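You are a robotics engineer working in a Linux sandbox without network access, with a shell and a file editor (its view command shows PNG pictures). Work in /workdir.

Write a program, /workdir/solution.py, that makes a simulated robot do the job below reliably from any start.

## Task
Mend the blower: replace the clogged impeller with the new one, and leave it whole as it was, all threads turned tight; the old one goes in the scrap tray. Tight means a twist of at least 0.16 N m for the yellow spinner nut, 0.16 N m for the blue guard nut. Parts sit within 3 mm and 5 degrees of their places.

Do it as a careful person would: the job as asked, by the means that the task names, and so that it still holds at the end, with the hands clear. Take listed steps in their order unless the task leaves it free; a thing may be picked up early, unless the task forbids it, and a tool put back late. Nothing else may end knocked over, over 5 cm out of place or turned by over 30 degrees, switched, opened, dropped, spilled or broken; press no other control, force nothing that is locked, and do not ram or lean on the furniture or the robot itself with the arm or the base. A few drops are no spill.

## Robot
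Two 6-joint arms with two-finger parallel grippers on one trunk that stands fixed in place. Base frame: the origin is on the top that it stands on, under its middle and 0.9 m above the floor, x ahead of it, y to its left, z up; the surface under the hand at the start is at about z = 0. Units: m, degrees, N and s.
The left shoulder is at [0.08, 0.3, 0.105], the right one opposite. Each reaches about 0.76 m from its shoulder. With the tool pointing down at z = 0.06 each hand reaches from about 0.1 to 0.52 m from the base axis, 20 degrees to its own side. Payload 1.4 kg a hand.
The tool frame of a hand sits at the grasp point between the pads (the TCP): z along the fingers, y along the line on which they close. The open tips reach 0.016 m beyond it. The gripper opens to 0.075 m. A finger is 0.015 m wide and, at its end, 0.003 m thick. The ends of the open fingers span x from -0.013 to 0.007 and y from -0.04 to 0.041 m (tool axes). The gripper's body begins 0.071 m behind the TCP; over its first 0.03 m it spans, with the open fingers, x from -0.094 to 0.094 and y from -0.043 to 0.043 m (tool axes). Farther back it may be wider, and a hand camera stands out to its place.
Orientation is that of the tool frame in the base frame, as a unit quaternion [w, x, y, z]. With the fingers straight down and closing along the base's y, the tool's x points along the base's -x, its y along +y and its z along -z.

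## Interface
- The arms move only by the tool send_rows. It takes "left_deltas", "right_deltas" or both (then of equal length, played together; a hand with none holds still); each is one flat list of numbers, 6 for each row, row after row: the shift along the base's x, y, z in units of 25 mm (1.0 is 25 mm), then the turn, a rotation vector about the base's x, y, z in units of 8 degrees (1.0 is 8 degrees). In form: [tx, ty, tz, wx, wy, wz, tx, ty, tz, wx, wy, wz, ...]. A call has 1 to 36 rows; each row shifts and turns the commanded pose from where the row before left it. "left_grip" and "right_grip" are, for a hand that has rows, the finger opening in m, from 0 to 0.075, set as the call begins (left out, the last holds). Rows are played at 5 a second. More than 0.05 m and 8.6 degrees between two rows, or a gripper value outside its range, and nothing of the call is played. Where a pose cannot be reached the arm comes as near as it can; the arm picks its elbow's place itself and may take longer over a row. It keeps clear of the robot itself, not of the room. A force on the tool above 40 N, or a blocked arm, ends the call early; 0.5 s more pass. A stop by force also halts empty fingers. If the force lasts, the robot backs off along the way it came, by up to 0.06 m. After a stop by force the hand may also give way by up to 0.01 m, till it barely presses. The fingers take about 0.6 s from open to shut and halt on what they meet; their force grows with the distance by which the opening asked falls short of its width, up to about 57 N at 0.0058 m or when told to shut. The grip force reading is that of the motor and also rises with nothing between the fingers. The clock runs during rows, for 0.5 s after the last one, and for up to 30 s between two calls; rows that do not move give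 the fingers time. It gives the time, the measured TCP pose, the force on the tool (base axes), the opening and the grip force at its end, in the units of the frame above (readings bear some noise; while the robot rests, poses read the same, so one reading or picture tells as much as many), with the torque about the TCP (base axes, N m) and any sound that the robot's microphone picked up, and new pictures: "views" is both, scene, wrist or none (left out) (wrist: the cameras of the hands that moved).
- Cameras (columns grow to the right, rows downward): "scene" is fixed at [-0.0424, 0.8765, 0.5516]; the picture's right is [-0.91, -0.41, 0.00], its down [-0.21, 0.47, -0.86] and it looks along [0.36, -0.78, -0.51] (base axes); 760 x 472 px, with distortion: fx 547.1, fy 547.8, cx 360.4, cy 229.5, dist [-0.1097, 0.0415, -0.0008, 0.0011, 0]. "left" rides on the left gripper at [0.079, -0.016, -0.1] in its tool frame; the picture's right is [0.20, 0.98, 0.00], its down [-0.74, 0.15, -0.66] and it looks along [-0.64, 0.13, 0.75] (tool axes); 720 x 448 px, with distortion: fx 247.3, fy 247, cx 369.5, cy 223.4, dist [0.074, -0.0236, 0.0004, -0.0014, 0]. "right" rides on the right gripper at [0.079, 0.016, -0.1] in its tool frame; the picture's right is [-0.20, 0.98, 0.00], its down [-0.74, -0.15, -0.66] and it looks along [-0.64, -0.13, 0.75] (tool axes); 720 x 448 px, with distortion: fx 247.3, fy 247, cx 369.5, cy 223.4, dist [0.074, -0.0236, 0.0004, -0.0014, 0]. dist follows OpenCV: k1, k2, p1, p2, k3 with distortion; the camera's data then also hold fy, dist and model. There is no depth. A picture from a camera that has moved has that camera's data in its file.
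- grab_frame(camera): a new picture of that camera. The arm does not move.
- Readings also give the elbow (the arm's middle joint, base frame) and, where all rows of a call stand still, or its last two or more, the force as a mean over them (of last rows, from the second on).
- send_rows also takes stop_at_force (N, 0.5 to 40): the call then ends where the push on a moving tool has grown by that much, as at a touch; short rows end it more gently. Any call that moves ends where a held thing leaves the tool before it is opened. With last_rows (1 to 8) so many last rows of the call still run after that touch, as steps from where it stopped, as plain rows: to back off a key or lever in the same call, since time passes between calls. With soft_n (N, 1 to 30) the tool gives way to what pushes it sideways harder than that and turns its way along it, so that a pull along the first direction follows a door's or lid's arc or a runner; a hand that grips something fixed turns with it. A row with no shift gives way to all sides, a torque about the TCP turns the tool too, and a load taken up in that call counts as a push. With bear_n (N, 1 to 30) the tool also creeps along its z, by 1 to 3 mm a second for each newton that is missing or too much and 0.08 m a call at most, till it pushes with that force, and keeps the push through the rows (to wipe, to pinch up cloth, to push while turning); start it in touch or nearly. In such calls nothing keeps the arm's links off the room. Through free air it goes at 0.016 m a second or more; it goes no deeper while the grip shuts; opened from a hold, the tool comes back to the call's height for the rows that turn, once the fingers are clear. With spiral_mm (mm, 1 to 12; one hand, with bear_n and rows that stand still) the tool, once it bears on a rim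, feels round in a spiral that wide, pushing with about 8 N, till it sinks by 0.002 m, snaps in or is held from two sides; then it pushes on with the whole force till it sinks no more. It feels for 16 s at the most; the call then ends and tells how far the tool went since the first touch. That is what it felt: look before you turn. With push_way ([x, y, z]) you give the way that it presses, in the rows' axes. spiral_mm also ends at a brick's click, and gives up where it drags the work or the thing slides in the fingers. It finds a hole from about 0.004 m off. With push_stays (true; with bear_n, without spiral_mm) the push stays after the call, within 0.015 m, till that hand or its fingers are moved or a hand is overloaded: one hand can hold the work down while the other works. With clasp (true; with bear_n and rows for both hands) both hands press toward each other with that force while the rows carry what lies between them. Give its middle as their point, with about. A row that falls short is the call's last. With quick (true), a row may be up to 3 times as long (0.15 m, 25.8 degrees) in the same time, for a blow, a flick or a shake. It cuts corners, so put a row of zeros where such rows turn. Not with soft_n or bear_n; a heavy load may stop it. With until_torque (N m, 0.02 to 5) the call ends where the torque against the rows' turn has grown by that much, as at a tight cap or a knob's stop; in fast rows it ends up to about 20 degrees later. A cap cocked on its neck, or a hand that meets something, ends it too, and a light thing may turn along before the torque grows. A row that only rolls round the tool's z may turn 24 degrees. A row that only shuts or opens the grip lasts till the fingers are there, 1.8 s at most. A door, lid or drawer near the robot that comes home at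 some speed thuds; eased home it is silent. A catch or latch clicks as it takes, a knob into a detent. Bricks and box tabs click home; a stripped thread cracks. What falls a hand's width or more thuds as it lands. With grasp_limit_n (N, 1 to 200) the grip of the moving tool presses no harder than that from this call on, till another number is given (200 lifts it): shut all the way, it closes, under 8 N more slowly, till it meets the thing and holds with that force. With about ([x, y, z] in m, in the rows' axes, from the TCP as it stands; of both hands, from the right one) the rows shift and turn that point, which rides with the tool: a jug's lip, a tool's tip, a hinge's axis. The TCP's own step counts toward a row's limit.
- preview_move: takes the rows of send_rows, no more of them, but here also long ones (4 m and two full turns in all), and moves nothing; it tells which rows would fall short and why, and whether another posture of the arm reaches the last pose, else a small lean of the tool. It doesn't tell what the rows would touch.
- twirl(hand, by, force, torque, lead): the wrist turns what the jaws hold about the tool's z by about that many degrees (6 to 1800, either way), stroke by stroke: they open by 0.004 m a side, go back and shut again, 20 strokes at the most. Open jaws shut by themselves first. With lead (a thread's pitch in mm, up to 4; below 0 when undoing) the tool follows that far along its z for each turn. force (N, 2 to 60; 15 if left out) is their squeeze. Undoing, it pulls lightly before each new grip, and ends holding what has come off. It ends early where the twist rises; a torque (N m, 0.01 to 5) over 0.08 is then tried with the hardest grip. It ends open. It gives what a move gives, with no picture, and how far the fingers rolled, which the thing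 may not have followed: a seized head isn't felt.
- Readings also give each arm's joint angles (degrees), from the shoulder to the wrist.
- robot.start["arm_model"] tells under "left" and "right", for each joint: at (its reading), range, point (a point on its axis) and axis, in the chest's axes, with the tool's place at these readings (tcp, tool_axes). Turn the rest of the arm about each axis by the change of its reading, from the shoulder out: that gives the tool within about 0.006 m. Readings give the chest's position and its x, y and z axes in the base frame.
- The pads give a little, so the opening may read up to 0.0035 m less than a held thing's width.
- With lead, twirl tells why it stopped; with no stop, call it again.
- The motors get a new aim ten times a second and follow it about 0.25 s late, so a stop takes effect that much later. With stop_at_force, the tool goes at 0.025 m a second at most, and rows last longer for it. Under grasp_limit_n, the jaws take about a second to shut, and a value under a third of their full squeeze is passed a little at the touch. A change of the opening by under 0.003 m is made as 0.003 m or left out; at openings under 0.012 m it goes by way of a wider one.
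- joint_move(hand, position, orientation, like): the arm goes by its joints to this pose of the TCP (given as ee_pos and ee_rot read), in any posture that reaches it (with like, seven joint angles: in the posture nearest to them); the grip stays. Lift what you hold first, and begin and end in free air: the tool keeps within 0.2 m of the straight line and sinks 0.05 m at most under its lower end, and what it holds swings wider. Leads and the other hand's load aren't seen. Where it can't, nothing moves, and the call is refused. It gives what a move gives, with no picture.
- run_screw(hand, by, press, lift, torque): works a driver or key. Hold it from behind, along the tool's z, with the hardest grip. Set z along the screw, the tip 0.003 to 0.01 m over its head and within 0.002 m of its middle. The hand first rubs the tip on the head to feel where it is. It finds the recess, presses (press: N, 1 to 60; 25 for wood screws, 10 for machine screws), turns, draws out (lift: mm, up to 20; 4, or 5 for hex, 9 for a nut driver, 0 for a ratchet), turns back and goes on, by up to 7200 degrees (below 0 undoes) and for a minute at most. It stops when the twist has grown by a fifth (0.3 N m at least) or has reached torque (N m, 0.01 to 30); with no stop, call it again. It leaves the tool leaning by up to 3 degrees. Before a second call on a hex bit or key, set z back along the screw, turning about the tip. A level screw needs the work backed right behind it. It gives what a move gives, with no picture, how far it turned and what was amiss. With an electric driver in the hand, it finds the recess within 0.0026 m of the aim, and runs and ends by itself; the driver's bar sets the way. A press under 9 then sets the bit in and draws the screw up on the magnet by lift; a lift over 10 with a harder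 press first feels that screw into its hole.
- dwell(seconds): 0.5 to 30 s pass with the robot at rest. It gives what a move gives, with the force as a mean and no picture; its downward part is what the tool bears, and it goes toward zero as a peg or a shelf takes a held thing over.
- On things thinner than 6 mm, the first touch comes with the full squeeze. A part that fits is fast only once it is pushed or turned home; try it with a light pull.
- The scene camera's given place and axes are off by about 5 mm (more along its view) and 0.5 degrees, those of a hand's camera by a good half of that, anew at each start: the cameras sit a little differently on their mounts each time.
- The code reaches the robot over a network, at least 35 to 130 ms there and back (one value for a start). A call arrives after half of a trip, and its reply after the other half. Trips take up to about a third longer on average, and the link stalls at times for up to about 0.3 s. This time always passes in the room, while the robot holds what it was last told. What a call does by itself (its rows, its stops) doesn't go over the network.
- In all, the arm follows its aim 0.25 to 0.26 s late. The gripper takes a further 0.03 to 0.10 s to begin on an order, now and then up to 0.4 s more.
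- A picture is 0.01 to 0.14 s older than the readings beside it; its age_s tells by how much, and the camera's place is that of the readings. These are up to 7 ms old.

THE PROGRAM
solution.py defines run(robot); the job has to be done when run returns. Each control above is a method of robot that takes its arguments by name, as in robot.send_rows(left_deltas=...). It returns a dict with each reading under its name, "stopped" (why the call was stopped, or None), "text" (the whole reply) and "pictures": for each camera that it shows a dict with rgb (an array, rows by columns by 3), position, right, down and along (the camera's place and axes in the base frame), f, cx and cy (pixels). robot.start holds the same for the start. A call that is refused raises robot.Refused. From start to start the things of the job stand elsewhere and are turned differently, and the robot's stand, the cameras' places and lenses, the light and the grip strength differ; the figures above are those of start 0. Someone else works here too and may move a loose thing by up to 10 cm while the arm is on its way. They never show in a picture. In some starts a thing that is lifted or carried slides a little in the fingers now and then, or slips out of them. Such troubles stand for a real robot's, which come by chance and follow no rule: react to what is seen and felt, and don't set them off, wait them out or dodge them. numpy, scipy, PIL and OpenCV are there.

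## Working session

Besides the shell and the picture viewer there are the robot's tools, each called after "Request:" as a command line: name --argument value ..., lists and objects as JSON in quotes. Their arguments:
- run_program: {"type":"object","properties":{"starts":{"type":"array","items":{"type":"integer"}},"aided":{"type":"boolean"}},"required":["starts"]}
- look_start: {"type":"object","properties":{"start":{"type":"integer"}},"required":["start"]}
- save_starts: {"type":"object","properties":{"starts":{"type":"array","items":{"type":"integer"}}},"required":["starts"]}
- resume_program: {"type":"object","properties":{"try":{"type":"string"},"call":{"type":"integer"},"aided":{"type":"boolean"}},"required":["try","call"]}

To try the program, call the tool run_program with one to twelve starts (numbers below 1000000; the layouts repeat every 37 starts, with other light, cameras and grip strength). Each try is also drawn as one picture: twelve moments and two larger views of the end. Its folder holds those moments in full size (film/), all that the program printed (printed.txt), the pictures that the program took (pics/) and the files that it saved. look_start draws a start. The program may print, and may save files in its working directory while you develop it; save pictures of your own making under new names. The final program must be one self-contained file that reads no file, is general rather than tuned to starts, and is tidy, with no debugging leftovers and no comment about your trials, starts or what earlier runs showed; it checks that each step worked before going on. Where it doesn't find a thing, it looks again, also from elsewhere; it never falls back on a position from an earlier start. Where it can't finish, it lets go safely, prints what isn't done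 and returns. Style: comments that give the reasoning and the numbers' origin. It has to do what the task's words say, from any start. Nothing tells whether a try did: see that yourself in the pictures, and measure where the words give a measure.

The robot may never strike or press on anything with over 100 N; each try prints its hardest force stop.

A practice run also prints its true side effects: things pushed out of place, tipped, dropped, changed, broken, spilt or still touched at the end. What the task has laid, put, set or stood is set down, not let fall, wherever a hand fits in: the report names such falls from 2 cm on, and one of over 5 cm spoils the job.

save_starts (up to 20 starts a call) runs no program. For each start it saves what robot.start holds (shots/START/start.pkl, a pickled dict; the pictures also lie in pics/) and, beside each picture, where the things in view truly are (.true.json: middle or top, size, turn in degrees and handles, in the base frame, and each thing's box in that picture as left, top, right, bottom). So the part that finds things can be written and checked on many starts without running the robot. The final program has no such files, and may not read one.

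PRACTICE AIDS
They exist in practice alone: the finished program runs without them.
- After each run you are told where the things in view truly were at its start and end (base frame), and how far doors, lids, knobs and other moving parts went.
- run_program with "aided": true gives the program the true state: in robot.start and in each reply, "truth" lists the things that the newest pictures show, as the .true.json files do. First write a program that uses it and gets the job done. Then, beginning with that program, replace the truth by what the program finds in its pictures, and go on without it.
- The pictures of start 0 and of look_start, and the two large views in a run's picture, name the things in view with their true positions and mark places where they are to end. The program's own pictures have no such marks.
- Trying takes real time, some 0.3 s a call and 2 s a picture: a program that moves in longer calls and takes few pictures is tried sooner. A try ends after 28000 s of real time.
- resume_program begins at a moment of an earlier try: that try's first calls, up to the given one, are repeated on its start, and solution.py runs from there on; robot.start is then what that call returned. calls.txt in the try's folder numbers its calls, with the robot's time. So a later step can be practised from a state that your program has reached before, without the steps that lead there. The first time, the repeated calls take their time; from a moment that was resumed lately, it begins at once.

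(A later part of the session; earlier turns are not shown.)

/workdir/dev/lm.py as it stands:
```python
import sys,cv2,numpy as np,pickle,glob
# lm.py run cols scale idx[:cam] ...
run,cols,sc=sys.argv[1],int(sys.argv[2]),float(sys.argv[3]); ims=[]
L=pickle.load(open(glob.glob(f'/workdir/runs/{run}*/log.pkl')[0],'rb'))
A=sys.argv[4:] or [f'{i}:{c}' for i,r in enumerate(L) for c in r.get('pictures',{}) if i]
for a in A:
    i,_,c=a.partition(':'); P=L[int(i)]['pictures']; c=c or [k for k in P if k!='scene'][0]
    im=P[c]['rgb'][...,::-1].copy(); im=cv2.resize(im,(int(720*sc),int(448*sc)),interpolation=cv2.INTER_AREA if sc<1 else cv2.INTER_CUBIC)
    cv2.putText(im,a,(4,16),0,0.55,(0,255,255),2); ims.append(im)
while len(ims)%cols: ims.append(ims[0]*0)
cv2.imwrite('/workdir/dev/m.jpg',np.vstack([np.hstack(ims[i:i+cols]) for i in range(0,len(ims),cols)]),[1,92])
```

Request:
run_program --starts '[0,3,4,23]' --aided true

```text
start 0: the program ran to its end; ended at 266 s after 143 calls; force stops 3, the hardest at 59 N; side effects: blower guard is still touched; picture: runs/008_start0/film.png
truly, at the start (base frame, m): spare hood blower middle [0.292, 0.127, 0.064], turned -51.0 degrees; new impeller middle [0.218, 0.414, 0.026], turned 67.0 degrees; grey inlet guard middle [0.284, 0.121, 0.128], turned -51.0 degrees; yellow spinner nut middle [0.284, 0.121, 0.093], turned -51.0 degrees; blue guard nut middle [0.221, 0.197, 0.129], turned -51.0 degrees; blue guard nut middle [0.346, 0.045, 0.129], turned -51.0 degrees; clogged impeller middle [0.284, 0.121, 0.075], turned -51.0 degrees; scrap tray top [0.437, 0.417, 0.004], turned -86.0 degrees; new grease filter middle [0.39, -0.293, 0.004], its own corners [[0.212, -0.033, 0.005], [0.212, -0.555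, 0.005], [0.569, -0.555, 0.005], [0.569, -0.032, 0.005]], 100% lying open; new carbon filter middle [0.378, -0.305, 0.002], its own corners [[0.199, -0.045, 0.002], [0.2, -0.567, 0.002], [0.557, -0.567, 0.002], [0.558, -0.044, 0.002]], 100% lying open; scrap tray middle [0.437, 0.417, 0.015], turned -86.0 degrees; saucepan middle [0.635, 0.28, 0.067], turned -90.0 degrees; scrubbing brush middle [0.665, -0.26, 0.042], turned -95.0 degrees; sponge middle [0.655, -0.393, 0.016]; washing-up liquid middle [0.68, -0.14, 0.113], turned -80.0 degrees; measuring jug middle [0.65, 0.56, 0.073], turned 110.0 degrees
truly, at the end (base frame, m): spare hood blower middle [0.3, 0.207, 0.064], turned -79.0 degrees; new impeller middle [0.218, 0.414, 0.026], turned 67.0 degrees; grey inlet guard middle [0.29, 0.206, 0.128], turned -79.0 degrees; yellow spinner nut middle [0.289, 0.205, 0.093], turned -79.0 degrees; blue guard nut middle [0.271, 0.301, 0.132], turned 12.0 degrees; blue guard nut middle [0.308, 0.109, 0.129], turned -40.0 degrees; clogged impeller middle [0.289, 0.205, 0.075], turned -79.0 degrees; scrap tray top [0.437, 0.417, 0.004], turned -86.0 degrees; new grease filter middle [0.39, -0.293, 0.004], its own corners [[0.212, -0.033, 0.005], [0.212, -0.555, 0.005], [0.569, -0.555, 0.005], [0.569, -0.032, 0.005]], 100% lying open; new carbon filter middle [0.378, -0.305, 0.002], its own corners [[0.199, -0.045, 0.002], [0.2, -0.567, 0.002], [0.557, -0.567, 0.002], [0.558, -0.044, 0.002]], 100% lying open; teaspoon middle [0.05, 0.12, 0.007], turned -86.0 degrees; scrubbing brush middle [0.665, -0.26, 0.042], turned -95.0 degrees; sponge middle [0.655, -0.393, 0.016]; washing-up liquid middle [0.68, -0.14, 0.113], turned -80.0 degrees; scrap tray middle [0.437, 0.417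, 0.015], turned -86.0 degrees; top drawer unit drawer middle [0.157, -0.477, -0.122], slid to 0.0 (shut 0.0, open 0.475)
truly, parts that move: top drawer unit drawer slides from 0 (shut) to 475 (open) mm: 0 at the start, 0 to 0 on the way, 0 at the end; dial turns from 0 (shut) to 355 (open) degrees: 0 at the start, 0 to 0 on the way, 0 at the end
~~~~~^^^^^^^^
  File "solution.py", line 490, in f
    r = getattr(s.robot, name)(**k); e = pack(r); e['call'] = (name, k); LOG.append(e); return r
           ~~~~~~~~~~~~^^
Refused: row 1 steps farther than a row can; nothing moved

start 3: the program ran to its end; ended at 360 s after 203 calls; force stops 9, the hardest at 52 N; side effects: scrap tray was pushed out of place; picture: runs/008_start3/film.png
truly, at the start (base frame, m): spare hood blower middle [0.343, 0.134, 0.064], turned -125.0 degrees; new impeller middle [0.231, 0.398, 0.026], turned 117.0 degrees; grey inlet guard middle [0.334, 0.14, 0.128], turned -125.0 degrees; yellow spinner nut middle [0.334, 0.14, 0.093], turned -125.0 degrees; blue guard nut middle [0.391, 0.22, 0.129], turned -125.0 degrees; blue guard nut middle [0.278, 0.06, 0.129], turned -125.0 degrees; clogged impeller middle [0.334, 0.14, 0.075], turned -125.0 degrees; scrap tray top [0.43, 0.445, 0.004], turned -87.0 degrees; new grease filter middle [0.39, -0.293, 0.004], its own corners [[0.212, -0.033, 0.005], [0.212, -0.555, 0.005], [0.569, -0.555, 0.005], [0.569, -0.032, 0.005]], 100% lying open; new carbon filter middle [0.378, -0.305, 0.002], its own corners [[0.199, -0.045, 0.002], [0.2, -0.567, 0.002], [0.557, -0.567, 0.002], [0.558, -0.044, 0.002]], 100% lying open; scrap tray middle [0.43, 0.445, 0.015], turned -87.0 degrees; scrubbing brush middle [0.665,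 -0.26, 0.042], turned -95.0 degrees; saucepan middle [0.635, 0.28, 0.067], turned -90.0 degrees; sponge middle [0.655, -0.393, 0.016]; washing-up liquid middle [0.68, -0.14, 0.113], turned -80.0 degrees; dial middle [0.7, -0.05, 0.048], turned to 0.0 degrees (shut 0.0, open 355.0)
truly, at the end (base frame, m): spare hood blower middle [0.018, 0.59, 0.064], turned -1.0 degrees; new impeller middle [0.182, 0.39, 0.026], turned 129.0 degrees; grey inlet guard middle [0.018, 0.573, 0.134], turned 3.0 degrees; yellow spinner nut middle [0.018, 0.58, 0.093], turned -1.0 degrees; blue guard nut middle [0.116, 0.578, 0.132], turned 17.0 degrees; clogged impeller middle [0.018, 0.58, 0.075], turned -1.0 degrees; scrap tray top [0.447, 0.601, 0.004], turned -113.0 degrees; new grease filter middle [0.39, -0.293, 0.004], its own corners [[0.212, -0.033, 0.005], [0.212, -0.555, 0.005], [0.569, -0.555, 0.005], [0.569, -0.032, 0.005]], 100% lying open; new carbon filter middle [0.378, -0.305, 0.002], its own corners [[0.199, -0.045, 0.002], [0.2, -0.567, 0.002], [0.557, -0.567, 0.002], [0.558, -0.044, 0.002]], 100% lying open; scrubbing brush middle [0.665, -0.26, 0.042], turned -95.0 degrees; sponge middle [0.655, -0.393, 0.016]; washing-up liquid middle [0.68, -0.14, 0.113], turned -80.0 degrees; saucepan middle [0.635, 0.28, 0.067], turned -90.0 degrees; dial middle [0.7, -0.05, 0.048], turned to 0.0 degrees (shut 0.0, open 355.0); kitchen timer middle [0.7, -0.05, 0.017], turned -90.0 degrees
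truly, parts that move: dial turns from 0 (shut) to 355 (open) degrees: 0 at the start, 0 to 0 on the way, 0 at the end

start 4: the program ran to its end; ended at 377 s after 200 calls; force stops 0; side effects: none; picture: runs/008_start4/film.png
truly, at the start (base frame, m): spare hood blower middle [0.273, -0.119, 0.064], turned -87.0 degrees; new impeller middle [0.172, 0.172, 0.026], turned -178.0 degrees; grey inlet guard middle [0.262, -0.119, 0.128], turned -87.0 degrees; yellow spinner nut middle [0.262, -0.119, 0.093], turned -87.0 degrees; blue guard nut middle [0.258, -0.022, 0.129], turned -87.0 degrees; blue guard nut middle [0.267, -0.217, 0.129], turned -87.0 degrees; clogged impeller middle [0.262, -0.119, 0.075], turned -87.0 degrees; scrap tray top [0.389, 0.187, 0.004], turned -86.0 degrees; scrap tray middle [0.389, 0.187, 0.015], turned -86.0 degrees; measuring jug middle [0.6, 0.31, 0.073], turned 110.0 degrees; washing-up liquid middle [0.63, -0.39, 0.113], turned -80.0 degrees; dial middle [0.65, -0.3, 0.048], turned to 0.0 degrees (shut 0.0, open 355.0); kitchen timer middle [0.65, -0.3, 0.017], turned -90.0 degrees; new grease filter middle [0.34, -0.543, 0.004], its own corners [[0.162, -0.283, 0.005], [0.162, -0.805, 0.005], [0.519, -0.805, 0.005], [0.519, -0.282, 0.005]], 100% lying open; saucepan middle [0.585, 0.03, 0.067], turned -90.0 degrees; new carbon filter middle [0.328, -0.555, 0.002], its own corners [[0.149, -0.295, 0.002], [0.15, -0.817, 0.002], [0.507, -0.817, 0.002], [0.508, -0.294, 0.002]], 100% lying open
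truly, at the end (base frame, m): spare hood blower middle [0.272, -0.118, 0.064], turned -88.0 degrees; new impeller middle [0.172, 0.172, 0.026], turned -178.0 degrees; yellow spinner nut middle [0.261, -0.118, 0.093], turned -109.0 degrees; clogged impeller middle [0.261, -0.118, 0.075], turned -88.0 degrees; scrap tray top [0.389, 0.187, 0.004], turned -86.0 degrees; scrap tray middle [0.389, 0.187, 0.015], turned -86.0 degrees; measuring jug middle [0.6, 0.31, 0.073], turned 110.0 degrees; saucepan middle [0.585, 0.03, 0.067], turned -90.0 degrees; dial middle [0.65, -0.3, 0.048], turned to 0.0 degrees (shut 0.0, open 355.0); kitchen timer middle [0.65, -0.3, 0.017], turned -90.0 degrees; new grease filter middle [0.351, -0.54, 0.004], its own corners [[0.174, -0.278, 0.005], [0.172, -0.8, 0.005], [0.526, -0.803, 0.005], [0.532, -0.28, 0.005]], 100% lying open
truly, parts that move: dial turns from 0 (shut) to 355 (open) degrees: 0 at the start, 0 to 0 on the way, 0 at the end

start 23: the program ran to its end; ended at 174 s after 92 calls; force stops 0; side effects: blower nut0 is still touched; picture: runs/008_start23/film.png
truly, at the start (base frame, m): spare hood blower middle [0.388, -0.129, 0.064], turned -101.0 degrees; new impeller middle [0.207, 0.143, 0.026], turned -142.0 degrees; grey inlet guard middle [0.378, -0.127, 0.128], turned -101.0 degrees; yellow spinner nut middle [0.378, -0.127, 0.093], turned -101.0 degrees; blue guard nut middle [0.397, -0.031, 0.129], turned -101.0 degrees; blue guard nut middle [0.359, -0.223, 0.129], turned -101.0 degrees; clogged impeller middle [0.378, -0.127, 0.075], turned -101.0 degrees; scrap tray top [0.402, 0.128, 0.004], turned -116.0 degrees; scrap tray middle [0.402, 0.128, 0.015], turned -116.0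 degrees; measuring jug middle [0.65, 0.31, 0.073], turned 110.0 degrees; new grease filter middle [0.39, -0.543, 0.004], its own corners [[0.212, -0.283, 0.005], [0.212, -0.805, 0.005], [0.569, -0.805, 0.005], [0.569, -0.282, 0.005]], 100% lying open; new carbon filter middle [0.378, -0.555, 0.002], its own corners [[0.199, -0.295, 0.002], [0.2, -0.817, 0.002], [0.557, -0.817, 0.002], [0.558, -0.294, 0.002]], 100% lying open; washing-up liquid middle [0.68, -0.39, 0.113], turned -80.0 degrees; dial middle [0.7, -0.3, 0.048], turned to 0.0 degrees (shut 0.0, open 355.0); kitchen timer middle [0.7, -0.3, 0.017], turned -90.0 degrees; saucepan middle [0.635, 0.03, 0.067], turned -90.0 degrees
truly, at the end (base frame, m): spare hood blower middle [0.391, -0.122, 0.064], turned -102.0 degrees; new impeller middle [0.207, 0.143, 0.026], turned -142.0 degrees; grey inlet guard middle [0.382, -0.12, 0.128], turned -102.0 degrees; yellow spinner nut middle [0.381, -0.12, 0.093], turned -102.0 degrees; blue guard nut middle [0.401, -0.024, 0.129], turned 51.0 degrees; blue guard nut middle [0.151, -0.638, 0.008], turned 51.0 degrees; clogged impeller middle [0.381, -0.12, 0.075], turned -102.0 degrees; scrap tray top [0.402, 0.128, 0.004], turned -116.0 degrees; scrap tray middle [0.402, 0.128, 0.015], turned -116.0 degrees; measuring jug middle [0.65, 0.31, 0.073], turned 110.0 degrees; saucepan middle [0.635, 0.03, 0.067], turned -90.0 degrees; teaspoon middle [0.05, -0.13, 0.007], turned -86.0 degrees; dial middle [0.7, -0.3, 0.048], turned to 0.0 degrees (shut 0.0, open 355.0); kitchen timer middle [0.7, -0.3, 0.017], turned -90.0 degrees
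truly, parts that move: dial turns from 0 (shut) to 355 (open) degrees: 0 at the start, 0 to 0 on the way, 0 at the end
~~~~~^^^^^^^^
  File "solution.py", line 490, in f
    r = getattr(s.robot, name)(**k); e = pack(r); e['call'] = (name, k); LOG.append(e); return r
           ~~~~~~~~~~~~^^
Refused: row 1 steps farther than a row can; nothing moved
```

```bash
cd /workdir/runs; sed -e 's/  */ /g' 008_start4/notes.txt | cut -c1-190 | head -95
```

```text
#2 t=4 view G [ 263.5 -119.3 195.3] yaw 42 miss [ 1.5 -0.3 0.3 0.1 -0. -0.1] F [0.4 1.3 2.1] M [-0.04 0.01 0.01] w 74.9/0 
#2 t=4 obs r ok share 0.86 n 229 chi 1 [-2.2 -4.1 -0.4 0.9 -0.7 -1.3] [ 0.2638 -0.118 -86.1652]
#3 t=8 view G [ 261.9 -117.9 185.3] yaw 122 miss [-0.1 1.1 0.3 0.1 0.2 -0.1] F [ 0.7 -1. 0.3] M [-0.03 -0.01 -0.01] w 74.9/0 
#3 t=8 obs r ok share 0.84 n 229 chi 2 [ 2.7 -1.1 0. 0.1 -0. -0.2] [ 0.263 -0.1171 -86.434 ]
#4 t=15 view G [ 261.1 -119. 185.3] yaw -38 miss [-0.9 0. 0.4 -0.2 -0.1 0.3] F [1.2 0.6 1. ] M [-0.01 -0.03 0.08] w 74.9/0 
#4 t=15 obs r ok share 0.87 n 239 chi 1 [ 0. -0. -0.7 0. -0.3 0.1] [ 0.2632 -0.1174 -86.8616]
#5 t=18 view G [ 302.6 -118.9 184.8] yaw 37 miss [ 0.6 0.1 -0.2 0.2 0.1 -0.1] F [-2.3 -1.1 -1.5] M [ 0.01 -0.01 0. ] w 74.9/0 
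#5 t=18 obs r ok share 0.83 n 166 chi 1 [-0.7 0.3 0.2 0.1 -0.1 -0.1] [ 0.2633 -0.118 -87.206 ]
#5 t=18 errors [ 0.1867 -0.286 -0.2314 0.2923 1.4669 1.5511 -0.0006 -0.0005 0.0005 -0.0001 0.0013 -0.0003 0.1052 -0.0373 0.0058]
#6 t=20 obs r ok share 0.80 n 206 chi 1 [0.1 0.7 0.1 0.1 0.1 0. ] [ 0.2627 -0.1181 -87.2968]
#6 t=20 plan 0 -103.90146637324456 142.09853362675545
#8 t=27 at G [ 266.7 -216.3 133.4] yaw -104 miss [-0.7 -0.3 0.4 0.2 0.2 0.1] F [ 0.3 -0.2 1.1] M [ 0.05 -0.02 0.03] w 43.9/0 
#9 t=28 shut G [ 267.1 -215.8 133.2] yaw -104 miss [-0.3 0.1 0.2 -0. 0.1 -0.1] F [-0.3 -0.2 1.6] M [-0.16 -0.06 -0.06] w 23.8/58 
#10 t=30 creep G [ 267.3 -216.3 133.3] yaw -100 miss [-0.1 -0.3 0.3 -0. 0.2 -0.4] F [-1.7 -0.6 0.4] M [ 0.08 0.07 -0.03] w 23.8/59 
#11 t=31 creep G [ 267.2 -216.3 133.1] yaw -96 miss [-0.2 -0.3 0.1 0. 0.2 -0.5] F [-1.5 -0.8 2.7] M [ 0.09 0.02 -0.08] w 23.8/58 
#12 t=32 creep G [ 267.2 -216.3 133.2] yaw -93 miss [-0.2 -0.3 0.2 -0. 0.2 -0.7] F [-0.7 -0. 3.3] M [-0.25 0.08 -0.04] w 23.4/58 
#13 t=34 creep G [ 267.2 -216.5 133.4] yaw -88 miss [-0.2 -0.6 0.4 -0.1 0. -0.4] F [-1.8 -0.5 -0.1] M [ 0.18 -0.07 -0.06] w 23.4/58 
#14 t=35 creep G [ 267.3 -216.4 133.5] yaw -84 miss [-0. -0.5 0.5 -0.2 0.3 0.3] F [-3.3 -0.9 0. ] M [ 0.16 -0.11 -0.02] w 23.4/58 
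#15 t=36 creep G [ 266.9 -215.9 133.3] yaw -80 miss [-0.4 0.1 0.3 -0.3 0.3 -0.2] F [-1.9 -0.5 1.8] M [-0.1 -0.13 -0.05] w 23.4/58 
#16 t=38 creep G [ 267. -216. 133.3] yaw -76 miss [-0.3 -0. 0.3 -0.2 0.3 -0.2] F [-2.4 -0.2 2.6] M [-0.13 -0.12 -0.06] w 23.4/57 
#17 t=39 creep G [ 266.7 -215.7 133.3] yaw -73 miss [-0.6 0.3 0.3 -0.1 0.1 -0.7] F [-0.8 -0.4 2.9] M [-0.13 -0.07 -0.04] w 23.4/57 
#18 t=40 creep G [ 267.1 -216.6 133.3] yaw -68 miss [-0.3 -0.7 0.3 0.1 0.3 -0.1] F [-2.3 0.4 0. ] M [-0.31 0.15 0. ] w 23.4/57 
#19 t=42 creep G [ 266.8 -216.5 133.1] yaw -65 miss [-0.6 -0.5 0.1 0.2 -0. -0.9] F [-0.4 1.3 2.3] M [-0.28 0.01 -0.02] w 23.4/57 
#20 t=44 turned 246 G [ 268.4 -216. 134. ] yaw 141 miss [ 1.1 -0. 1. -0.2 -0.1 -0.9] F [ 1.7 -0.5 4.3] M [ 0.16 0.15 -0.04] w 23.0/56 
#21 t=48 back G [ 268.1 -216. 133.4] yaw -104 miss [ 0.8 -0.1 -0.3 -0.1 0.1 0.1] F [ 0.7 -0.4 0.4] M [ 0.01 -0.04 -0.03] w 44.3/0 
#22 t=49 shut G [ 267.1 -215.9 133.6] yaw -104 miss [-0.2 0. -0.1 -0. -0. 0.3] F [ 2.1 -0.4 0.9] M [0.07 0.4 0.04] w 24.8/59 
#23 t=52 turned 492 G [ 268.4 -215.8 134.3] yaw 142 miss [ 1. 0.2 0.6 -0.2 -0.2 -0.1] F [2.8 0.5 4.6] M [-0.09 0.55 -0.04] w 24.5/59 
#24 t=56 back G [ 269.1 -215.4 135.1] yaw -104 miss [ 1.8 0.5 0.7 0.1 -0.2 0.3] F [1.5 0.2 1.3] M [0. 0. 0.02] w 43.6/0 
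#25 t=57 shut G [ 267.6 -215.2 134.9] yaw -104 miss [0.2 0.8 0.5 0.2 0.2 0.1] F [1.6 0.4 0.2] M [-0.18 -0.03 -0.03] w 23.8/59 
#26 t=60 turned 738 G [ 269.7 -217. 135.2] yaw 142 miss [ 2.4 -1. 0.8 -0.3 -0.8 -0.4] F [0.2 0.9 6.5] M [-0.01 0.21 -0.06] w 23.4/59 
#27 t=64 back G [ 269.1 -215.9 135.6] yaw -104 miss [ 1.7 0. 0.5 0.1 -0. 0.1] F [1.9 0.1 0.2] M [-0.01 0.04 0. ] w 44.3/0 
#28 t=65 shut G [ 267.7 -215.7 135.9] yaw -104 miss [ 0.3 0.2 0.8 0.1 0. -0.2] F [ 0.8 -1.2 1.6] M [ 0.14 0.04 -0.02] w 24.5/59 
#29 t=68 turned 984 G [ 268.9 -216.1 136.3] yaw 142 miss [ 1.6 -0.1 1.2 -0.1 -0.4 -0.5] F [ 0. -0.8 2.8] M [ 0.1 0.2 -0.03] w 24.5/59 
#30 t=72 back G [ 268.2 -215.5 136. ] yaw -104 miss [ 0.9 0.4 0.3 -0.1 -0.1 0.1] F [1.6 0.2 1.1] M [-0.02 0. -0.01] w 43.6/0 
#31 t=73 shut G [ 267.7 -215.7 136.1] yaw -104 miss [ 0.4 0.2 0.4 0. -0.1 0.1] F [-0.8 -0.3 0.4] M [-0.08 -0.3 -0.03] w 23.8/59 
#32 t=76 turned 1230 G [ 269.3 -216.7 136.6] yaw 142 miss [ 1.9 -0.7 0.9 -0.1 -0.6 -0.5] F [1.2 1.3 7.8] M [-0.05 0.29 -0.04] w 23.8/59 
#33 t=77 pull G [ 265.2 -215.5 139.7] yaw 142 miss [-2.1 0.5 -4. -0.1 0.7 -0.4] F [ -0.5 -0.1 -14.1] M [-0.11 -0.14 0.01] w 23.4/59 
#33 t=77 truth ('blue g', [0.257, -0.021, 0.129], -88.0, 0) ('blue g', [0.264, -0.217, 0.134], 70.0, 0)
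#35 t=82 back G [ 268.1 -215.8 136.7] yaw -104 miss [ 0.8 0.1 0.3 -0.1 -0.1 0.4] F [1.3 0. 1.1] M [-0.01 -0.02 0.01] w 44.3/0 
#36 t=82 shut G [ 264.8 -215.3 136.5] yaw -104 miss [-2.6 0.6 0.1 0.1 0.7 0.1] F [0.8 0.2 0.5] M [0. 0.11 0.01] w 24.8/59 
#37 t=85 turned 1476 G [ 267.1 -217.7 137.4] yaw 141 miss [-0.2 -1.8 1. -0.7 -0.1 -0.7] F [2. 0.8 0.4] M [-0.02 0.07 -0.06] w 24.8/59 
#38 t=86 pull G [ 265.8 -215.6 141.1] yaw 142 miss [-1.6 0.4 -3.3 -0.4 0.8 -0. ] F [ 0.9 -1. -12.7] M [-0.26 -0.06 0.03] w 24.5/59 
#38 t=86 truth ('blue g', [0.257, -0.021, 0.129], -88.0, 1) ('blue g', [0.263, -0.216, 0.136], -43.0, 1)
#40 t=91 back G [ 268.7 -216. 137.4] yaw -104 miss [ 1.3 -0.1 0.3 0.1 0.1 -0. ] F [1.4 0.4 1.2] M [-0.06 0.02 0.02] w 43.6/0 
#41 t=92 shut G [ 264.1 -215.6 137.3] yaw -104 miss [-3.2 0.3 0.2 0.2 0.9 0.1] F [-0.8 0.6 0.4] M [-0.01 0. -0.04] w 23.8/59 
#42 t=95 turned 1722 G [ 267.5 -218.1 137.9] yaw 141 miss [ 0.1 -2.1 0.8 -0.9 0.3 -0.9] F [0.4 0.4 0.5] M [ 0.14 -0.15 -0.05] w 23.0/59 
#43 t=96 pull G [ 266.2 -216.1 141.5] yaw 141 miss [-1.1 -0.1 -3.6 -0.7 0.8 -0.6] F [ -0.3 -1. -13.7] M [-0.32 -0.05 -0.05] w 23.0/59 
#43 t=96 truth ('blue g', [0.257, -0.021, 0.129], -88.0, 1) ('blue g', [0.264, -0.217, 0.136], -153.0, 1)
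#45 t=100 back G [ 268.6 -215.6 138. ] yaw -104 miss [ 1.3 0.3 0.2 0.1 0.2 -0.1] F [1.2 0.7 0.9] M [-0.01 0.06 -0.03] w 44.3/0 
#46 t=101 shut G [ 264.5 -214.8 137.8] yaw -104 miss [-2.8 1.2 0. 0.3 1. 0.1] F [-0.7 -0.3 1. ] M [ 0.07 -0.04 0.02] w 24.8/59 
#47 t=104 turned 1968 G [ 269.3 -218.9 138.9] yaw 141 miss [ 2. -2.9 1.2 -0.9 -0.3 -1.3] F [ 2.4 -0.7 1. ] M [ 0.19 -0.02 -0.08] w 24.8/59 
#48 t=105 pull G [ 266.6 -216.5 143.2] yaw 142 miss [-0.8 -0.5 -2.6 -0.6 0.7 -0.3] F [ -0.8 -2.1 -12.8] M [-0.19 -0.19 0. ] w 24.8/59 
#48 t=105 truth ('blue g', [0.257, -0.021, 0.129], -88.0, 1) ('blue g', [0.264, -0.217, 0.138], 94.0, 1)
#49 t=106 pull2 G [ 254.5 -220.3 150.6] yaw 142 miss [-12.8 -4.3 -7.2 -1.5 4.4 -0.1] F [ 0.7 1.7 -14.8] M [-0.71 0.4 -0.06] w 24.8/59 
#49 t=106 truth ('blue g', [0.255, -0.025, 0.131], -91.0, 3) ('blue g', [0.251, -0.221, 0.145], 93.0, 3)
#51 t=111 back G [ 268.4 -216. 138.2] yaw -104 miss [ 1.1 -0.1 -0.3 -0. 0.1 0.3] F [ 2.2 -0.4 1.5] M [ 0.03 -0.02 0.01] w 43.6/0 
#52 t=112 shut G [ 263. -215.7 138. ] yaw -104 miss [-4.3 0.3 -0.5 0.3 1.6 0.3] F [-1.6 -0.1 0.3] M [ 0.13 -0.56 -0.12] w 23.4/59 
#53 t=115 turned 2214 G [ 268.7 -220. 139.5] yaw 142 miss [ 1.4 -4.1 1. -1.2 -0.1 -0.4] F [-1. -1.5 -0.8] M [ 0.02 -0.03 -0.04] w 23.0/59 
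#54 t=116 pull G [ 269.5 -216.4 148. ] yaw 142 miss [ 2.1 -0.5 1.5 -0.3 -0.1 -0.1] F [-1.3 0.5 -0.7] M [-0.01 -0.01 0. ] w 23.0/59 
#54 t=116 truth ('blue g', [0.26, -0.024, 0.129], -88.0, 0) ('blue g', [0.266, -0.216, 0.144], -17.0, 2)
#55 t=117 pull2 G [ 268.4 -215.5 158.9] yaw 142 miss [ 1. 0.5 0.5 -0. 0.4 -0. ] F [0.1 0.5 1.6] M [-0.04 0.03 0.03] w 23.0/59 
#55 t=117 truth ('blue g', [0.26, -0.024, 0.129], -88.0, 0) ('blue g', [0.266, -0.216, 0.155], -17.0, 4)
#60 t=129 above G [ 149.9 -639.4 30.7] yaw -75 miss [-0.1 0.6 -0.3 -0.1 -0. 0. ] F [-0.2 -0.3 1.2] M [0.02 0.01 0.01] w 23.0/58 
#61 t=130 near G [ 149.8 -639.8 15.4] yaw -75 miss [-0.2 0.2 0.4 -0.1 0.4 0. ] F [-0.8 -0.2 3.6] M [-0.02 -0.03 0. ] w 23.0/59 
#62 t=132 down G [ 149.5 -639.7 13.5] yaw -75 miss [-0.5 0.3 0.5 0. 0.5 0. ] F [-0.6 0.4 6.8] M [ 0.01 -0.01 0.02] w 23.0/59 
#63 t=133 down G [ 149.2 -639.6 13.2] yaw -75 miss [-0.8 0.4 2.2 0. 0.5 0. ] F [ 0.4 -2.1 11.2] M [-0.04 -0.01 0.02] w 23.0/59 
#64 t=134 down G [ 149.2 -639.4 12.9] yaw -75 miss [-0.8 0.6 3.9 0. 0.5 0. ] F [ 1. -3.9 15.7] M [-0.03 -0.01 -0.02] w 23.0/59 
#65 t=135 down G [ 149.4 -639.1 12.4] yaw -75 miss [-0.6 0.9 5.4 -0.3 0.4 0. ] F [ 0.1 -3.2 19.4] M [ 0.01 0.03 -0.01] w 23.0/58 
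#66 t=136 down G [ 149.5 -639. 12.1] yaw -75 miss [-0.5 1. 7.1 -0.3 0.4 0. ] F [-0.1 -1.5 21.6] M [-0.01 0.01 -0.04] w 23.0/59 
#67 t=138 open G [ 148.6 -640. 15.7] yaw -75 miss [-1.4 0. 10.7 -0.5 0.3 -0.1] F [-0.3 0.3 0.1] M [-0.01 0.01 0.01] w 43.9/0 
#70 t=148 obs r ok share 0.88 n 125 chi 4 [-1.9 -1. -0.7 -0.1 -0.1 1. ] [ 0.2627 -0.12 -88.2872]
#70 t=148 plan 5 -65.68897421450066 168.31102578549934
#75 t=156 at G [259.2 -21.6 132.8] yaw -66 miss [-0.6 0.5 -0.2 -0.1 0.1 -0.3] F [ 0.4 0.7 -0.8] M [ 0.02 -0.02 0.01] w 44.3/0 
#76 t=158 shut G [258.8 -21.8 133.1] yaw -66 miss [-1. 0.3 0.1 -0.3 0.1 -0.3] F [ 0.1 -1.4 0.2] M [0.15 0.21 0.03] w 23.0/59 
#77 t=159 creep G [259.4 -22.1 133.2] yaw -63 miss [-0.4 -0. 0.2 -0.2 -0.1 -1.1] F [ 0.8 -0.2 0.2] M [-0.06 0.24 -0.02] w 23.0/60 
#78 t=161 creep G [260.1 -22.5 133. ] yaw -58 miss [ 0.3 -0.5 0. -0.2 -0.2 -0.6] F [-0.2 -0.2 1.5] M [-0.1 -0.24 -0.01] w 23.0/59 
#79 t=162 creep G [259.8 -22.4 133. ] yaw -55 miss [-0. -0.3 0. 0.1 -0.2 -1. ] F [3.3 3. 2.9] M [-0.43 0.42 -0.03] w 23.0/58 
#80 t=163 creep G [259.8 -22.4 132.9] yaw -51 miss [-0. -0.4 -0.1 -0.1 -0.2 -1.1] F [-0.8 -0.8 0.3] M [0. 0. 0.02] w 23.0/59 
#81 t=165 creep G [260. -22.7 132.9] yaw -47 miss [ 0.2 -0.7 -0.1 -0.1 -0.1 -0.8] F [-2.3 -2.2 0.2] M [ 0.09 -0.1 -0.01] w 23.0/59 
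#82 t=166 creep G [259.2 -22.3 133.1] yaw -42 miss [-0.6 -0.3 0.1 -0.3 -0.2 -0.6] F [-2.4 -3.3 -0. ] M [ 0.3 -0.13 0. ] w 23.0/59 
#83 t=168 creep G [259.3 -22.4 133. ] yaw -38 miss [-0.5 -0.4 -0. -0.3 -0.1 -0.7] F [-2.6 -2.7 0.1] M [ 0.24 -0.06 -0.02] w 23.0/59 
#84 t=169 creep G [259.4 -22.6 133. ] yaw -34 miss [-0.4 -0.6 -0. -0.3 -0.1 -0.8] F [-1.8 -2.3 -0. ] M [ 0.09 0.03 -0.01] w 23.0/59 
#85 t=170 creep G [258.9 -22.3 133.2] yaw -31 miss [-0.9 -0.3 0.2 -0.2 -0.1 -1. ] F [-1.7 -2.9 0.3] M [ 0.23 -0.01 -0.04] w 23.0/59 
#86 t=172 creep G [258.8 -22.2 133. ] yaw -26 miss [-1. -0.1 -0. -0.5 -0. -0.6] F [-2.2 -3.8 -0. ] M [ 0.13 0.06 -0.02] w 23.0/59 
#87 t=174 turned 234 G [261.1 -21.8 133.9] yaw 168 miss [ 1.3 0.2 0.9 0.1 -0.5 -0.8] F [1.9 3.4 5.2] M [-0.22 0.37 -0.07] w 23.0/59 
#88 t=177 back G [259.8 -22.1 133.2] yaw -66 miss [-0. -0. -0.5 -0.2 -0.1 -0.3] F [1.9 2.1 1.5] M [-0.01 0.03 0. ] w 44.3/0 
#89 t=178 shut G [259. -22.4 132.9] yaw -66 miss [-0.8 -0.3 -0.8 -0.3 -0.1 -0.5] F [1.3 0.9 0.4] M [ 0.2 -0.15 -0.01] w 24.1/59 
#90 t=181 turned 468 G [260.2 -22.4 133.3] yaw 167 miss [ 0.4 -0.4 -0.4 0. -0.4 -1.1] F [-1.6 -2.2 -0.3] M [ 0.43 -0.3 0.02] w 23.8/59 
#91 t=184 back G [260.7 -22. 134.3] yaw -66 miss [ 0.9 0.1 -0. -0.2 0. -0.2] F [ 0.2 -1.4 -0.7] M [-0.02 -0.02 0.01] w 43.9/0 
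#92 t=186 shut G [259.6 -22.4 133.9] yaw -66 miss [-0.2 -0.3 -0.4 -0.3 0.1 -0.5] F [1.4 0.7 0.7] M [-0.05 0.1 0.04] w 24.5/59 
#93 t=189 turned 702 G [260. -21.6 134.7] yaw 168 miss [ 0.2 0.4 0.4 0.1 -0.4 -0.8] F [4.8 4. 2.5] M [-0.16 0.45 -0.07] w 24.5/59 
#94 t=192 back G [259.5 -22.6 134.9] yaw -66 miss [-0.3 -0.5 -0.1 -0.3 0.1 -0.3] F [1.8 2.1 1. ] M [-0.04 -0.05 0.04] w 43.6/0 
#95 t=193 shut G [259.7 -22.7 134.8] yaw -66 miss [-0.1 -0.6 -0.2 -0.4 -0. -0.3] F [ 0.1 -1.5 0.3] M [ 0.19 0.01 -0.05] w 24.8/59 
#96 t=196 turned 936 G [260.1 -21.5 135.8] yaw 167 miss [ 0.3 0.6 0.8 0.4 -0.5 -0.9] F [2.5 1.4 1.3] M [ 0.27 0.08 -0.06] w 24.8/60 
#97 t=199 back G [260.3 -21.3 135. ] yaw -66 miss [ 0.5 0.7 -0.6 -0.4 0.1 -0.3] F [1.7 1.5 0.9] M [0. 0.02 0.01] w 43.6/0 
```

```bash
cd /workdir/runs; f(){ sed -e 's/  */ /g' -e "s/'blue g', //g" | cut -c1-200; }; cat 008_start4/notes.txt | f | sed -n '96,$p' | grep -v -e back -e ' shut ' -e 'view' -e ' down' | tail -58
```

```text
#105 t=214 truth ([0.259, -0.021, 0.134], -126.0, 0) ([0.147, -0.644, 0.008], 123.0, 0)
#109 t=223 turned 1638 G [257.8 -19. 137. ] yaw 168 miss [-2. 3.1 0.1 0.8 0.4 -0.7] F [1.1 2. 1.1] M [ 0.12 0.09 -0.05] w 23.8/59 
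#110 t=224 pull G [257.2 -17.8 139. ] yaw 168 miss [-2.6 4.3 -5.9 -0. 0.7 -0.7] F [ -1.2 -2.8 -15.1] M [ 0.45 -0.28 0.02] w 23.8/59 
#110 t=224 truth ([0.26, -0.021, 0.134], 105.0, 0) ([0.147, -0.644, 0.008], 123.0, 0)
#114 t=233 turned 1872 G [258.6 -18.2 138.2] yaw 168 miss [-1.2 3.9 0.6 1.6 0. -0. ] F [3.2 6.2 7.6] M [-0.85 0.63 -0.01] w 24.5/59 
#115 t=234 pull G [256.8 -18.7 140.8] yaw 168 miss [-3. 3.3 -4.7 0.6 0.7 -0.2] F [ -0.4 -3. -13.2] M [ 0.24 -0.05 0.04] w 24.5/59 
#115 t=234 truth ([0.259, -0.021, 0.136], -23.0, 0) ([0.147, -0.644, 0.008], 123.0, 0)
#119 t=242 turned 2106 G [257.1 -18.3 138.7] yaw 168 miss [-2.7 3.8 0.5 1.3 0.7 -0.3] F [0. 4.1 4.6] M [-0.37 0.17 -0.03] w 24.8/59 
#120 t=243 pull G [255.4 -18.3 141.7] yaw 168 miss [-4.4 3.8 -4.5 0.7 1.1 -0.3] F [ -1.9 -4. -13.6] M [0.26 0. 0.06] w 24.8/59 
#120 t=243 truth ([0.258, -0.021, 0.136], -148.0, 0) ([0.147, -0.644, 0.008], 123.0, 0)
#124 t=252 turned 2340 G [256.5 -17.9 139.2] yaw 168 miss [-3.3 4.2 0.3 1.1 0.4 -0.5] F [-0.9 -0.2 0.5] M [ 0.03 0.05 -0.04] w 24.5/59 
#125 t=252 pull G [257.9 -21.2 146.9] yaw 168 miss [-1.9 0.9 0. 0.3 0.3 -0.6] F [-0.1 -2.2 -0.7] M [ 0.03 0.02 -0.03] w 24.5/59 
#125 t=252 truth ([0.261, -0.024, 0.144], 87.0, 1) ([0.147, -0.644, 0.008], 123.0, 0)
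#126 t=254 pull2 G [258.1 -21.4 158.3] yaw 168 miss [-1.7 0.7 -0.6 0.1 0.4 -0.5] F [1. 0.8 2. ] M [0. 0.01 0.01] w 24.5/59 
#126 t=254 truth ([0.262, -0.025, 0.155], 87.0, 5) ([0.147, -0.644, 0.008], 123.0, 0)
#133 t=269 above G [ 150.2 -581.1 31.3] yaw -72 miss [ 0.2 -1.1 0.3 0.1 -0. 0. ] F [ 0.4 0. -0.1] M [-0.02 -0.01 0.01] w 24.5/59 
#134 t=270 near G [ 149.9 -579.7 14.9] yaw -72 miss [-0.1 0.3 -0.1 0.1 0.1 0. ] F [-0.8 -0.5 1.9] M [-0.05 -0.03 -0.03] w 24.5/59 
#140 t=278 open G [ 149.1 -579.5 14.4] yaw -72 miss [-0.9 0.5 9.4 -0.1 -0.1 -0. ] F [-0.6 0.2 1. ] M [-0.02 -0.03 0.02] w 44.3/0 
#143 t=286 obs r ok share 0.85 n 225 chi 2 [ 4.4 0.8 0. -0. -0. -0.1] [ 0.2617 -0.1156 -88.2284]
#147 t=289 knob G [ 262.1 -114.8 133.6] yaw 43 miss [ 0.4 0.8 0.6 -0.1 0.3 0.1] F [0.9 0.6 0.9] M [0.01 0.01 0. ] w 44.3/0 
#149 t=292 lift G [ 262. -115.4 136.7] yaw 43 miss [ 0.3 0.2 -0.3 -0.1 -0.3 0.3] F [-0.6 -0.9 -2. ] M [0.02 0.03 0.04] w 26.6/59 
#149 t=292 truth ('grey i', [0.261, -0.117, 0.131], -88.0, 0)
#150 t=293 lift G [ 261.5 -115.6 140.4] yaw 43 miss [-0.2 -0. -0.6 -0.2 -0.3 0.2] F [-0.3 -0.9 -1.9] M [ 0. -0.02 -0.02] w 26.6/58 
#150 t=293 truth ('grey i', [0.26, -0.117, 0.135], -88.0, 0)
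#151 t=294 lift G [ 262. -115. 145.] yaw 43 miss [ 0.3 0.6 -0. -0.1 -0.4 0.1] F [-1.1 -1.4 -2.2] M [ 0.03 -0.02 0. ] w 26.6/59 
#151 t=294 truth ('grey i', [0.261, -0.117, 0.14], -88.0, 1)
#152 t=295 lift G [ 261.1 -114.4 151.8] yaw 43 miss [-0.7 1.2 -1.2 -0. -0.4 0.2] F [-1.7 -1.4 -2.7] M [ 0.03 0.02 -0.01] w 26.6/59 
#152 t=295 truth ('grey i', [0.26, -0.117, 0.146], -88.0, 1)
#153 t=296 lift G [ 261.5 -114.1 161.6] yaw 43 miss [-0.3 1.5 -1.4 -0. -0.4 0.1] F [-1.7 -1.5 -2.2] M [ 0.01 -0.03 -0.04] w 26.6/59 
#153 t=296 truth ('grey i', [0.26, -0.116, 0.156], -88.0, 1)
#159 t=307 above G [ 9.7 -560.2 36.8] yaw -101 miss [-0.3 -0.2 -0.2 0.2 -0. -0.1] F [ 0.1 1.3 -0.9] M [-0.01 0.02 -0.01] w 26.6/59 
#160 t=308 near G [ 10.2 -559.3 21.1] yaw -101 miss [ 0.2 0.7 0.1 0.3 0. -0.2] F [-0.3 -0.1 1.6] M [-0.12 0.1 -0.02] w 26.6/59 
#166 t=316 open G [ 8.7 -559.8 19.8] yaw -101 miss [-1.3 0.2 8.8 -0.1 0.5 -0.3] F [ 0.4 -0.1 0.1] M [-0.01 0. 0.04] w 43.6/0 
#168 t=319 truth ('grey i', [0.015, -0.559, 0.012], 128.0, 0)
#174 t=342 truth ('spare ', [0.272, -0.118, 0.064], -88.0, 0) ('yellow', [0.261, -0.118, 0.093], -88.0, 0) ('clogge', [0.261, -0.118, 0.075], -88.0, 0)
#178 t=346 yellow G [ 262.4 -115.5 96.7] yaw 42 miss [ 0.6 0.1 -0.3 0.1 0.1 -0.1] F [1. 1.1 0.7] M [ 0. -0.03 -0.03] w 39.6/0 
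#180 t=349 creep 4 G [ 262.6 -116.1 96.6] yaw 46 miss [ 0.9 -0.5 -0.4 0. -0.1 -0.6] F [-1.2 0.2 -0.1] M [-0.03 -0.21 -0.09] w 24.5/59 
#181 t=350 creep 4 G [ 262.5 -115.8 96.5] yaw 50 miss [ 0.7 -0.2 -0.5 -0.1 -0. -0.8] F [-2.9 -1.8 0.2] M [-0.07 -0.25 -0.05] w 24.5/59 
#182 t=352 creep 4 G [ 262.5 -115.8 96.5] yaw 54 miss [ 0.7 -0.2 -0.5 0. -0.1 -0.5] F [-1.5 -0.6 0.1] M [ 0. -0.14 -0.01] w 24.5/59 
#183 t=353 creep 4 G [ 262.7 -116.3 96.5] yaw 58 miss [ 1. -0.7 -0.5 0. -0.1 -0.3] F [-1.7 -0.3 -0.2] M [-0.09 -0.23 -0.1 ] w 24.5/59 
#184 t=354 creep 4 G [ 262.5 -116. 96.5] yaw 62 miss [ 0.8 -0.4 -0.5 0.3 -0.2 -0.2] F [0.1 0.9 2.2] M [-0.09 -0.07 -0.03] w 24.5/59 
#185 t=356 creep 4 G [ 262.6 -116.2 96.5] yaw 66 miss [ 0.8 -0.6 -0.5 0.2 -0.1 -0.3] F [-2.1 -0.7 0.2] M [-0.04 -0.27 -0.04] w 24.5/59 
#186 t=358 creep 20 G [ 262.2 -115. 96.2] yaw 86 miss [ 0.5 0.6 -0.8 0.5 -0.1 -0.4] F [1.1 1.3 3.7] M [-0.07 0.37 -0.04] w 24.5/59 
#186 t=358 truth ('spare ', [0.272, -0.118, 0.064], -88.0, 0) ('yellow', [0.261, -0.118, 0.093], -44.0, 0) ('clogge', [0.261, -0.118, 0.075], -88.0, 0)
#187 t=359 creep -4 G [ 262.7 -116.2 96.3] yaw 83 miss [ 0.9 -0.6 -0.7 0.4 -0.2 0.5] F [2.9 2. 4.8] M [-0.06 0.4 0. ] w 24.5/59 
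#188 t=360 creep -4 G [ 262.3 -115.9 96.1] yaw 79 miss [ 0.5 -0.3 -0.9 0.6 -0.3 0.7] F [2.6 0.7 4. ] M [-0.05 0.4 0.03] w 24.5/59 
#189 t=362 creep -4 G [ 262.3 -115.9 96.1] yaw 75 miss [ 0.5 -0.2 -0.9 0.3 -0.3 0.4] F [1. 0.4 4. ] M [-0.12 0.28 0.01] w 24.5/59 
#190 t=363 creep -4 G [ 262.9 -116.1 96.3] yaw 71 miss [ 1.1 -0.5 -0.7 0.3 -0.3 0.8] F [-0.5 -1.3 -0.1] M [0.08 0.07 0.03] w 24.5/58 
#191 t=364 creep -4 G [ 262.4 -116. 96.5] yaw 67 miss [ 0.7 -0.3 -0.5 0.3 -0.4 0.6] F [ 1.3 -0.2 0.5] M [0.05 0.22 0.01] w 24.5/59 
#192 t=366 creep -4 G [ 262.3 -115.9 96.5] yaw 63 miss [ 0.6 -0.3 -0.5 0.2 -0.4 0.5] F [ 1.4 -0.4 0.9] M [ 0.1 0.31 -0.03] w 24.5/59 
#193 t=367 creep -4 G [ 262.5 -116.1 96.4] yaw 59 miss [ 0.8 -0.5 -0.6 0.2 -0.3 0.5] F [-1.5 -1.1 0. ] M [-0.04 -0.28 0. ] w 24.5/59 
#194 t=368 creep -4 G [ 262.6 -116.2 96.7] yaw 55 miss [ 0.9 -0.6 -0.3 -0. -0.3 0.6] F [-0.5 -2.4 -0.1] M [0.13 0.15 0.01] w 24.5/59 
#195 t=370 creep -4 G [ 262.5 -116.2 96.4] yaw 51 miss [ 0.7 -0.6 -0.6 -0. -0.3 0.9] F [ 1. -0. 0.] M [0.08 0.24 0.03] w 24.5/58 
#196 t=371 creep -4 G [ 263. -116.6 96.3] yaw 47 miss [ 1.2 -1. -0.7 -0.1 -0.2 0.8] F [1.5 1.2 1.2] M [-0.18 -0.02 0.06] w 24.5/59 
#197 t=372 creep -4 G [ 262.7 -116.4 96.2] yaw 43 miss [ 1. -0.8 -0.8 0.2 -0.5 0.9] F [2.5 1.4 2.3] M [-0.13 0.12 0.09] w 24.5/59 
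#198 t=374 creep -4 G [ 262.8 -116.4 96.2] yaw 40 miss [ 1.1 -0.8 -0.8 -0.1 -0.4 1.2] F [-1.1 -1.6 0.2] M [ 0.01 -0.15 0.06] w 24.5/59 
#199 t=376 creep -20 G [ 263.1 -116.3 96.1] yaw 20 miss [ 1.3 -0.7 -0.9 -0.1 -0.2 2. ] F [ 1.6 -0.1 5.3] M [0.03 0.05 0.23] w 24.5/60 
#199 t=376 truth ('spare ', [0.272, -0.118, 0.064], -88.0, 0) ('yellow', [0.261, -0.118, 0.093], -109.0, 0) ('clogge', [0.261, -0.118, 0.075], -88.0, 0)
```

```bash
cd /workdir; python3 - <<'E'
s=open('dev/lm.py').read().replace("im=P[c]['rgb'][...,::-1].copy()","im=P[c]['rgb']; im=(im if im.ndim==3 else cv2.imdecode(im,1))[...,::-1].copy()")
open('dev/lm.py','w').write(s)
E
grep -e view -e yellow\ G -e knob runs/008_start4/notes.txt | cut -c1-70 | tail -8
```

```text
#147 t=289 knob G [ 262.1 -114.8  133.6] yaw 43 miss [ 0.4  0.8  0.6 -
#169 t=325 view G [ 264.2 -116.9  184.9] yaw 42 miss [ 2.2  2.1 -0.1 -
#170 t=329 view G [ 263.4 -116.7  164.9] yaw 121 miss [ 1.4  2.3 -0.1 
#171 t=336 view G [ 265.2 -118.3  164.9] yaw -38 miss [ 3.2  0.7 -0.1 
#172 t=340 view G [ 303.9 -119.1  164.8] yaw 36 miss [ 1.9 -0.1 -0.2  
#173 t=341 view G [ 214.1 -115.9  163.8] yaw 50 miss [ 2.1  3.1 -1.2 -
#174 t=342 view G [ 263.7 -117.1  136.5] yaw 42 miss [ 1.7  1.9  1.5  
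#178 t=346 yellow G [ 262.4 -115.5   96.7] yaw 42 miss [ 0.6  0.1 -0.3
```

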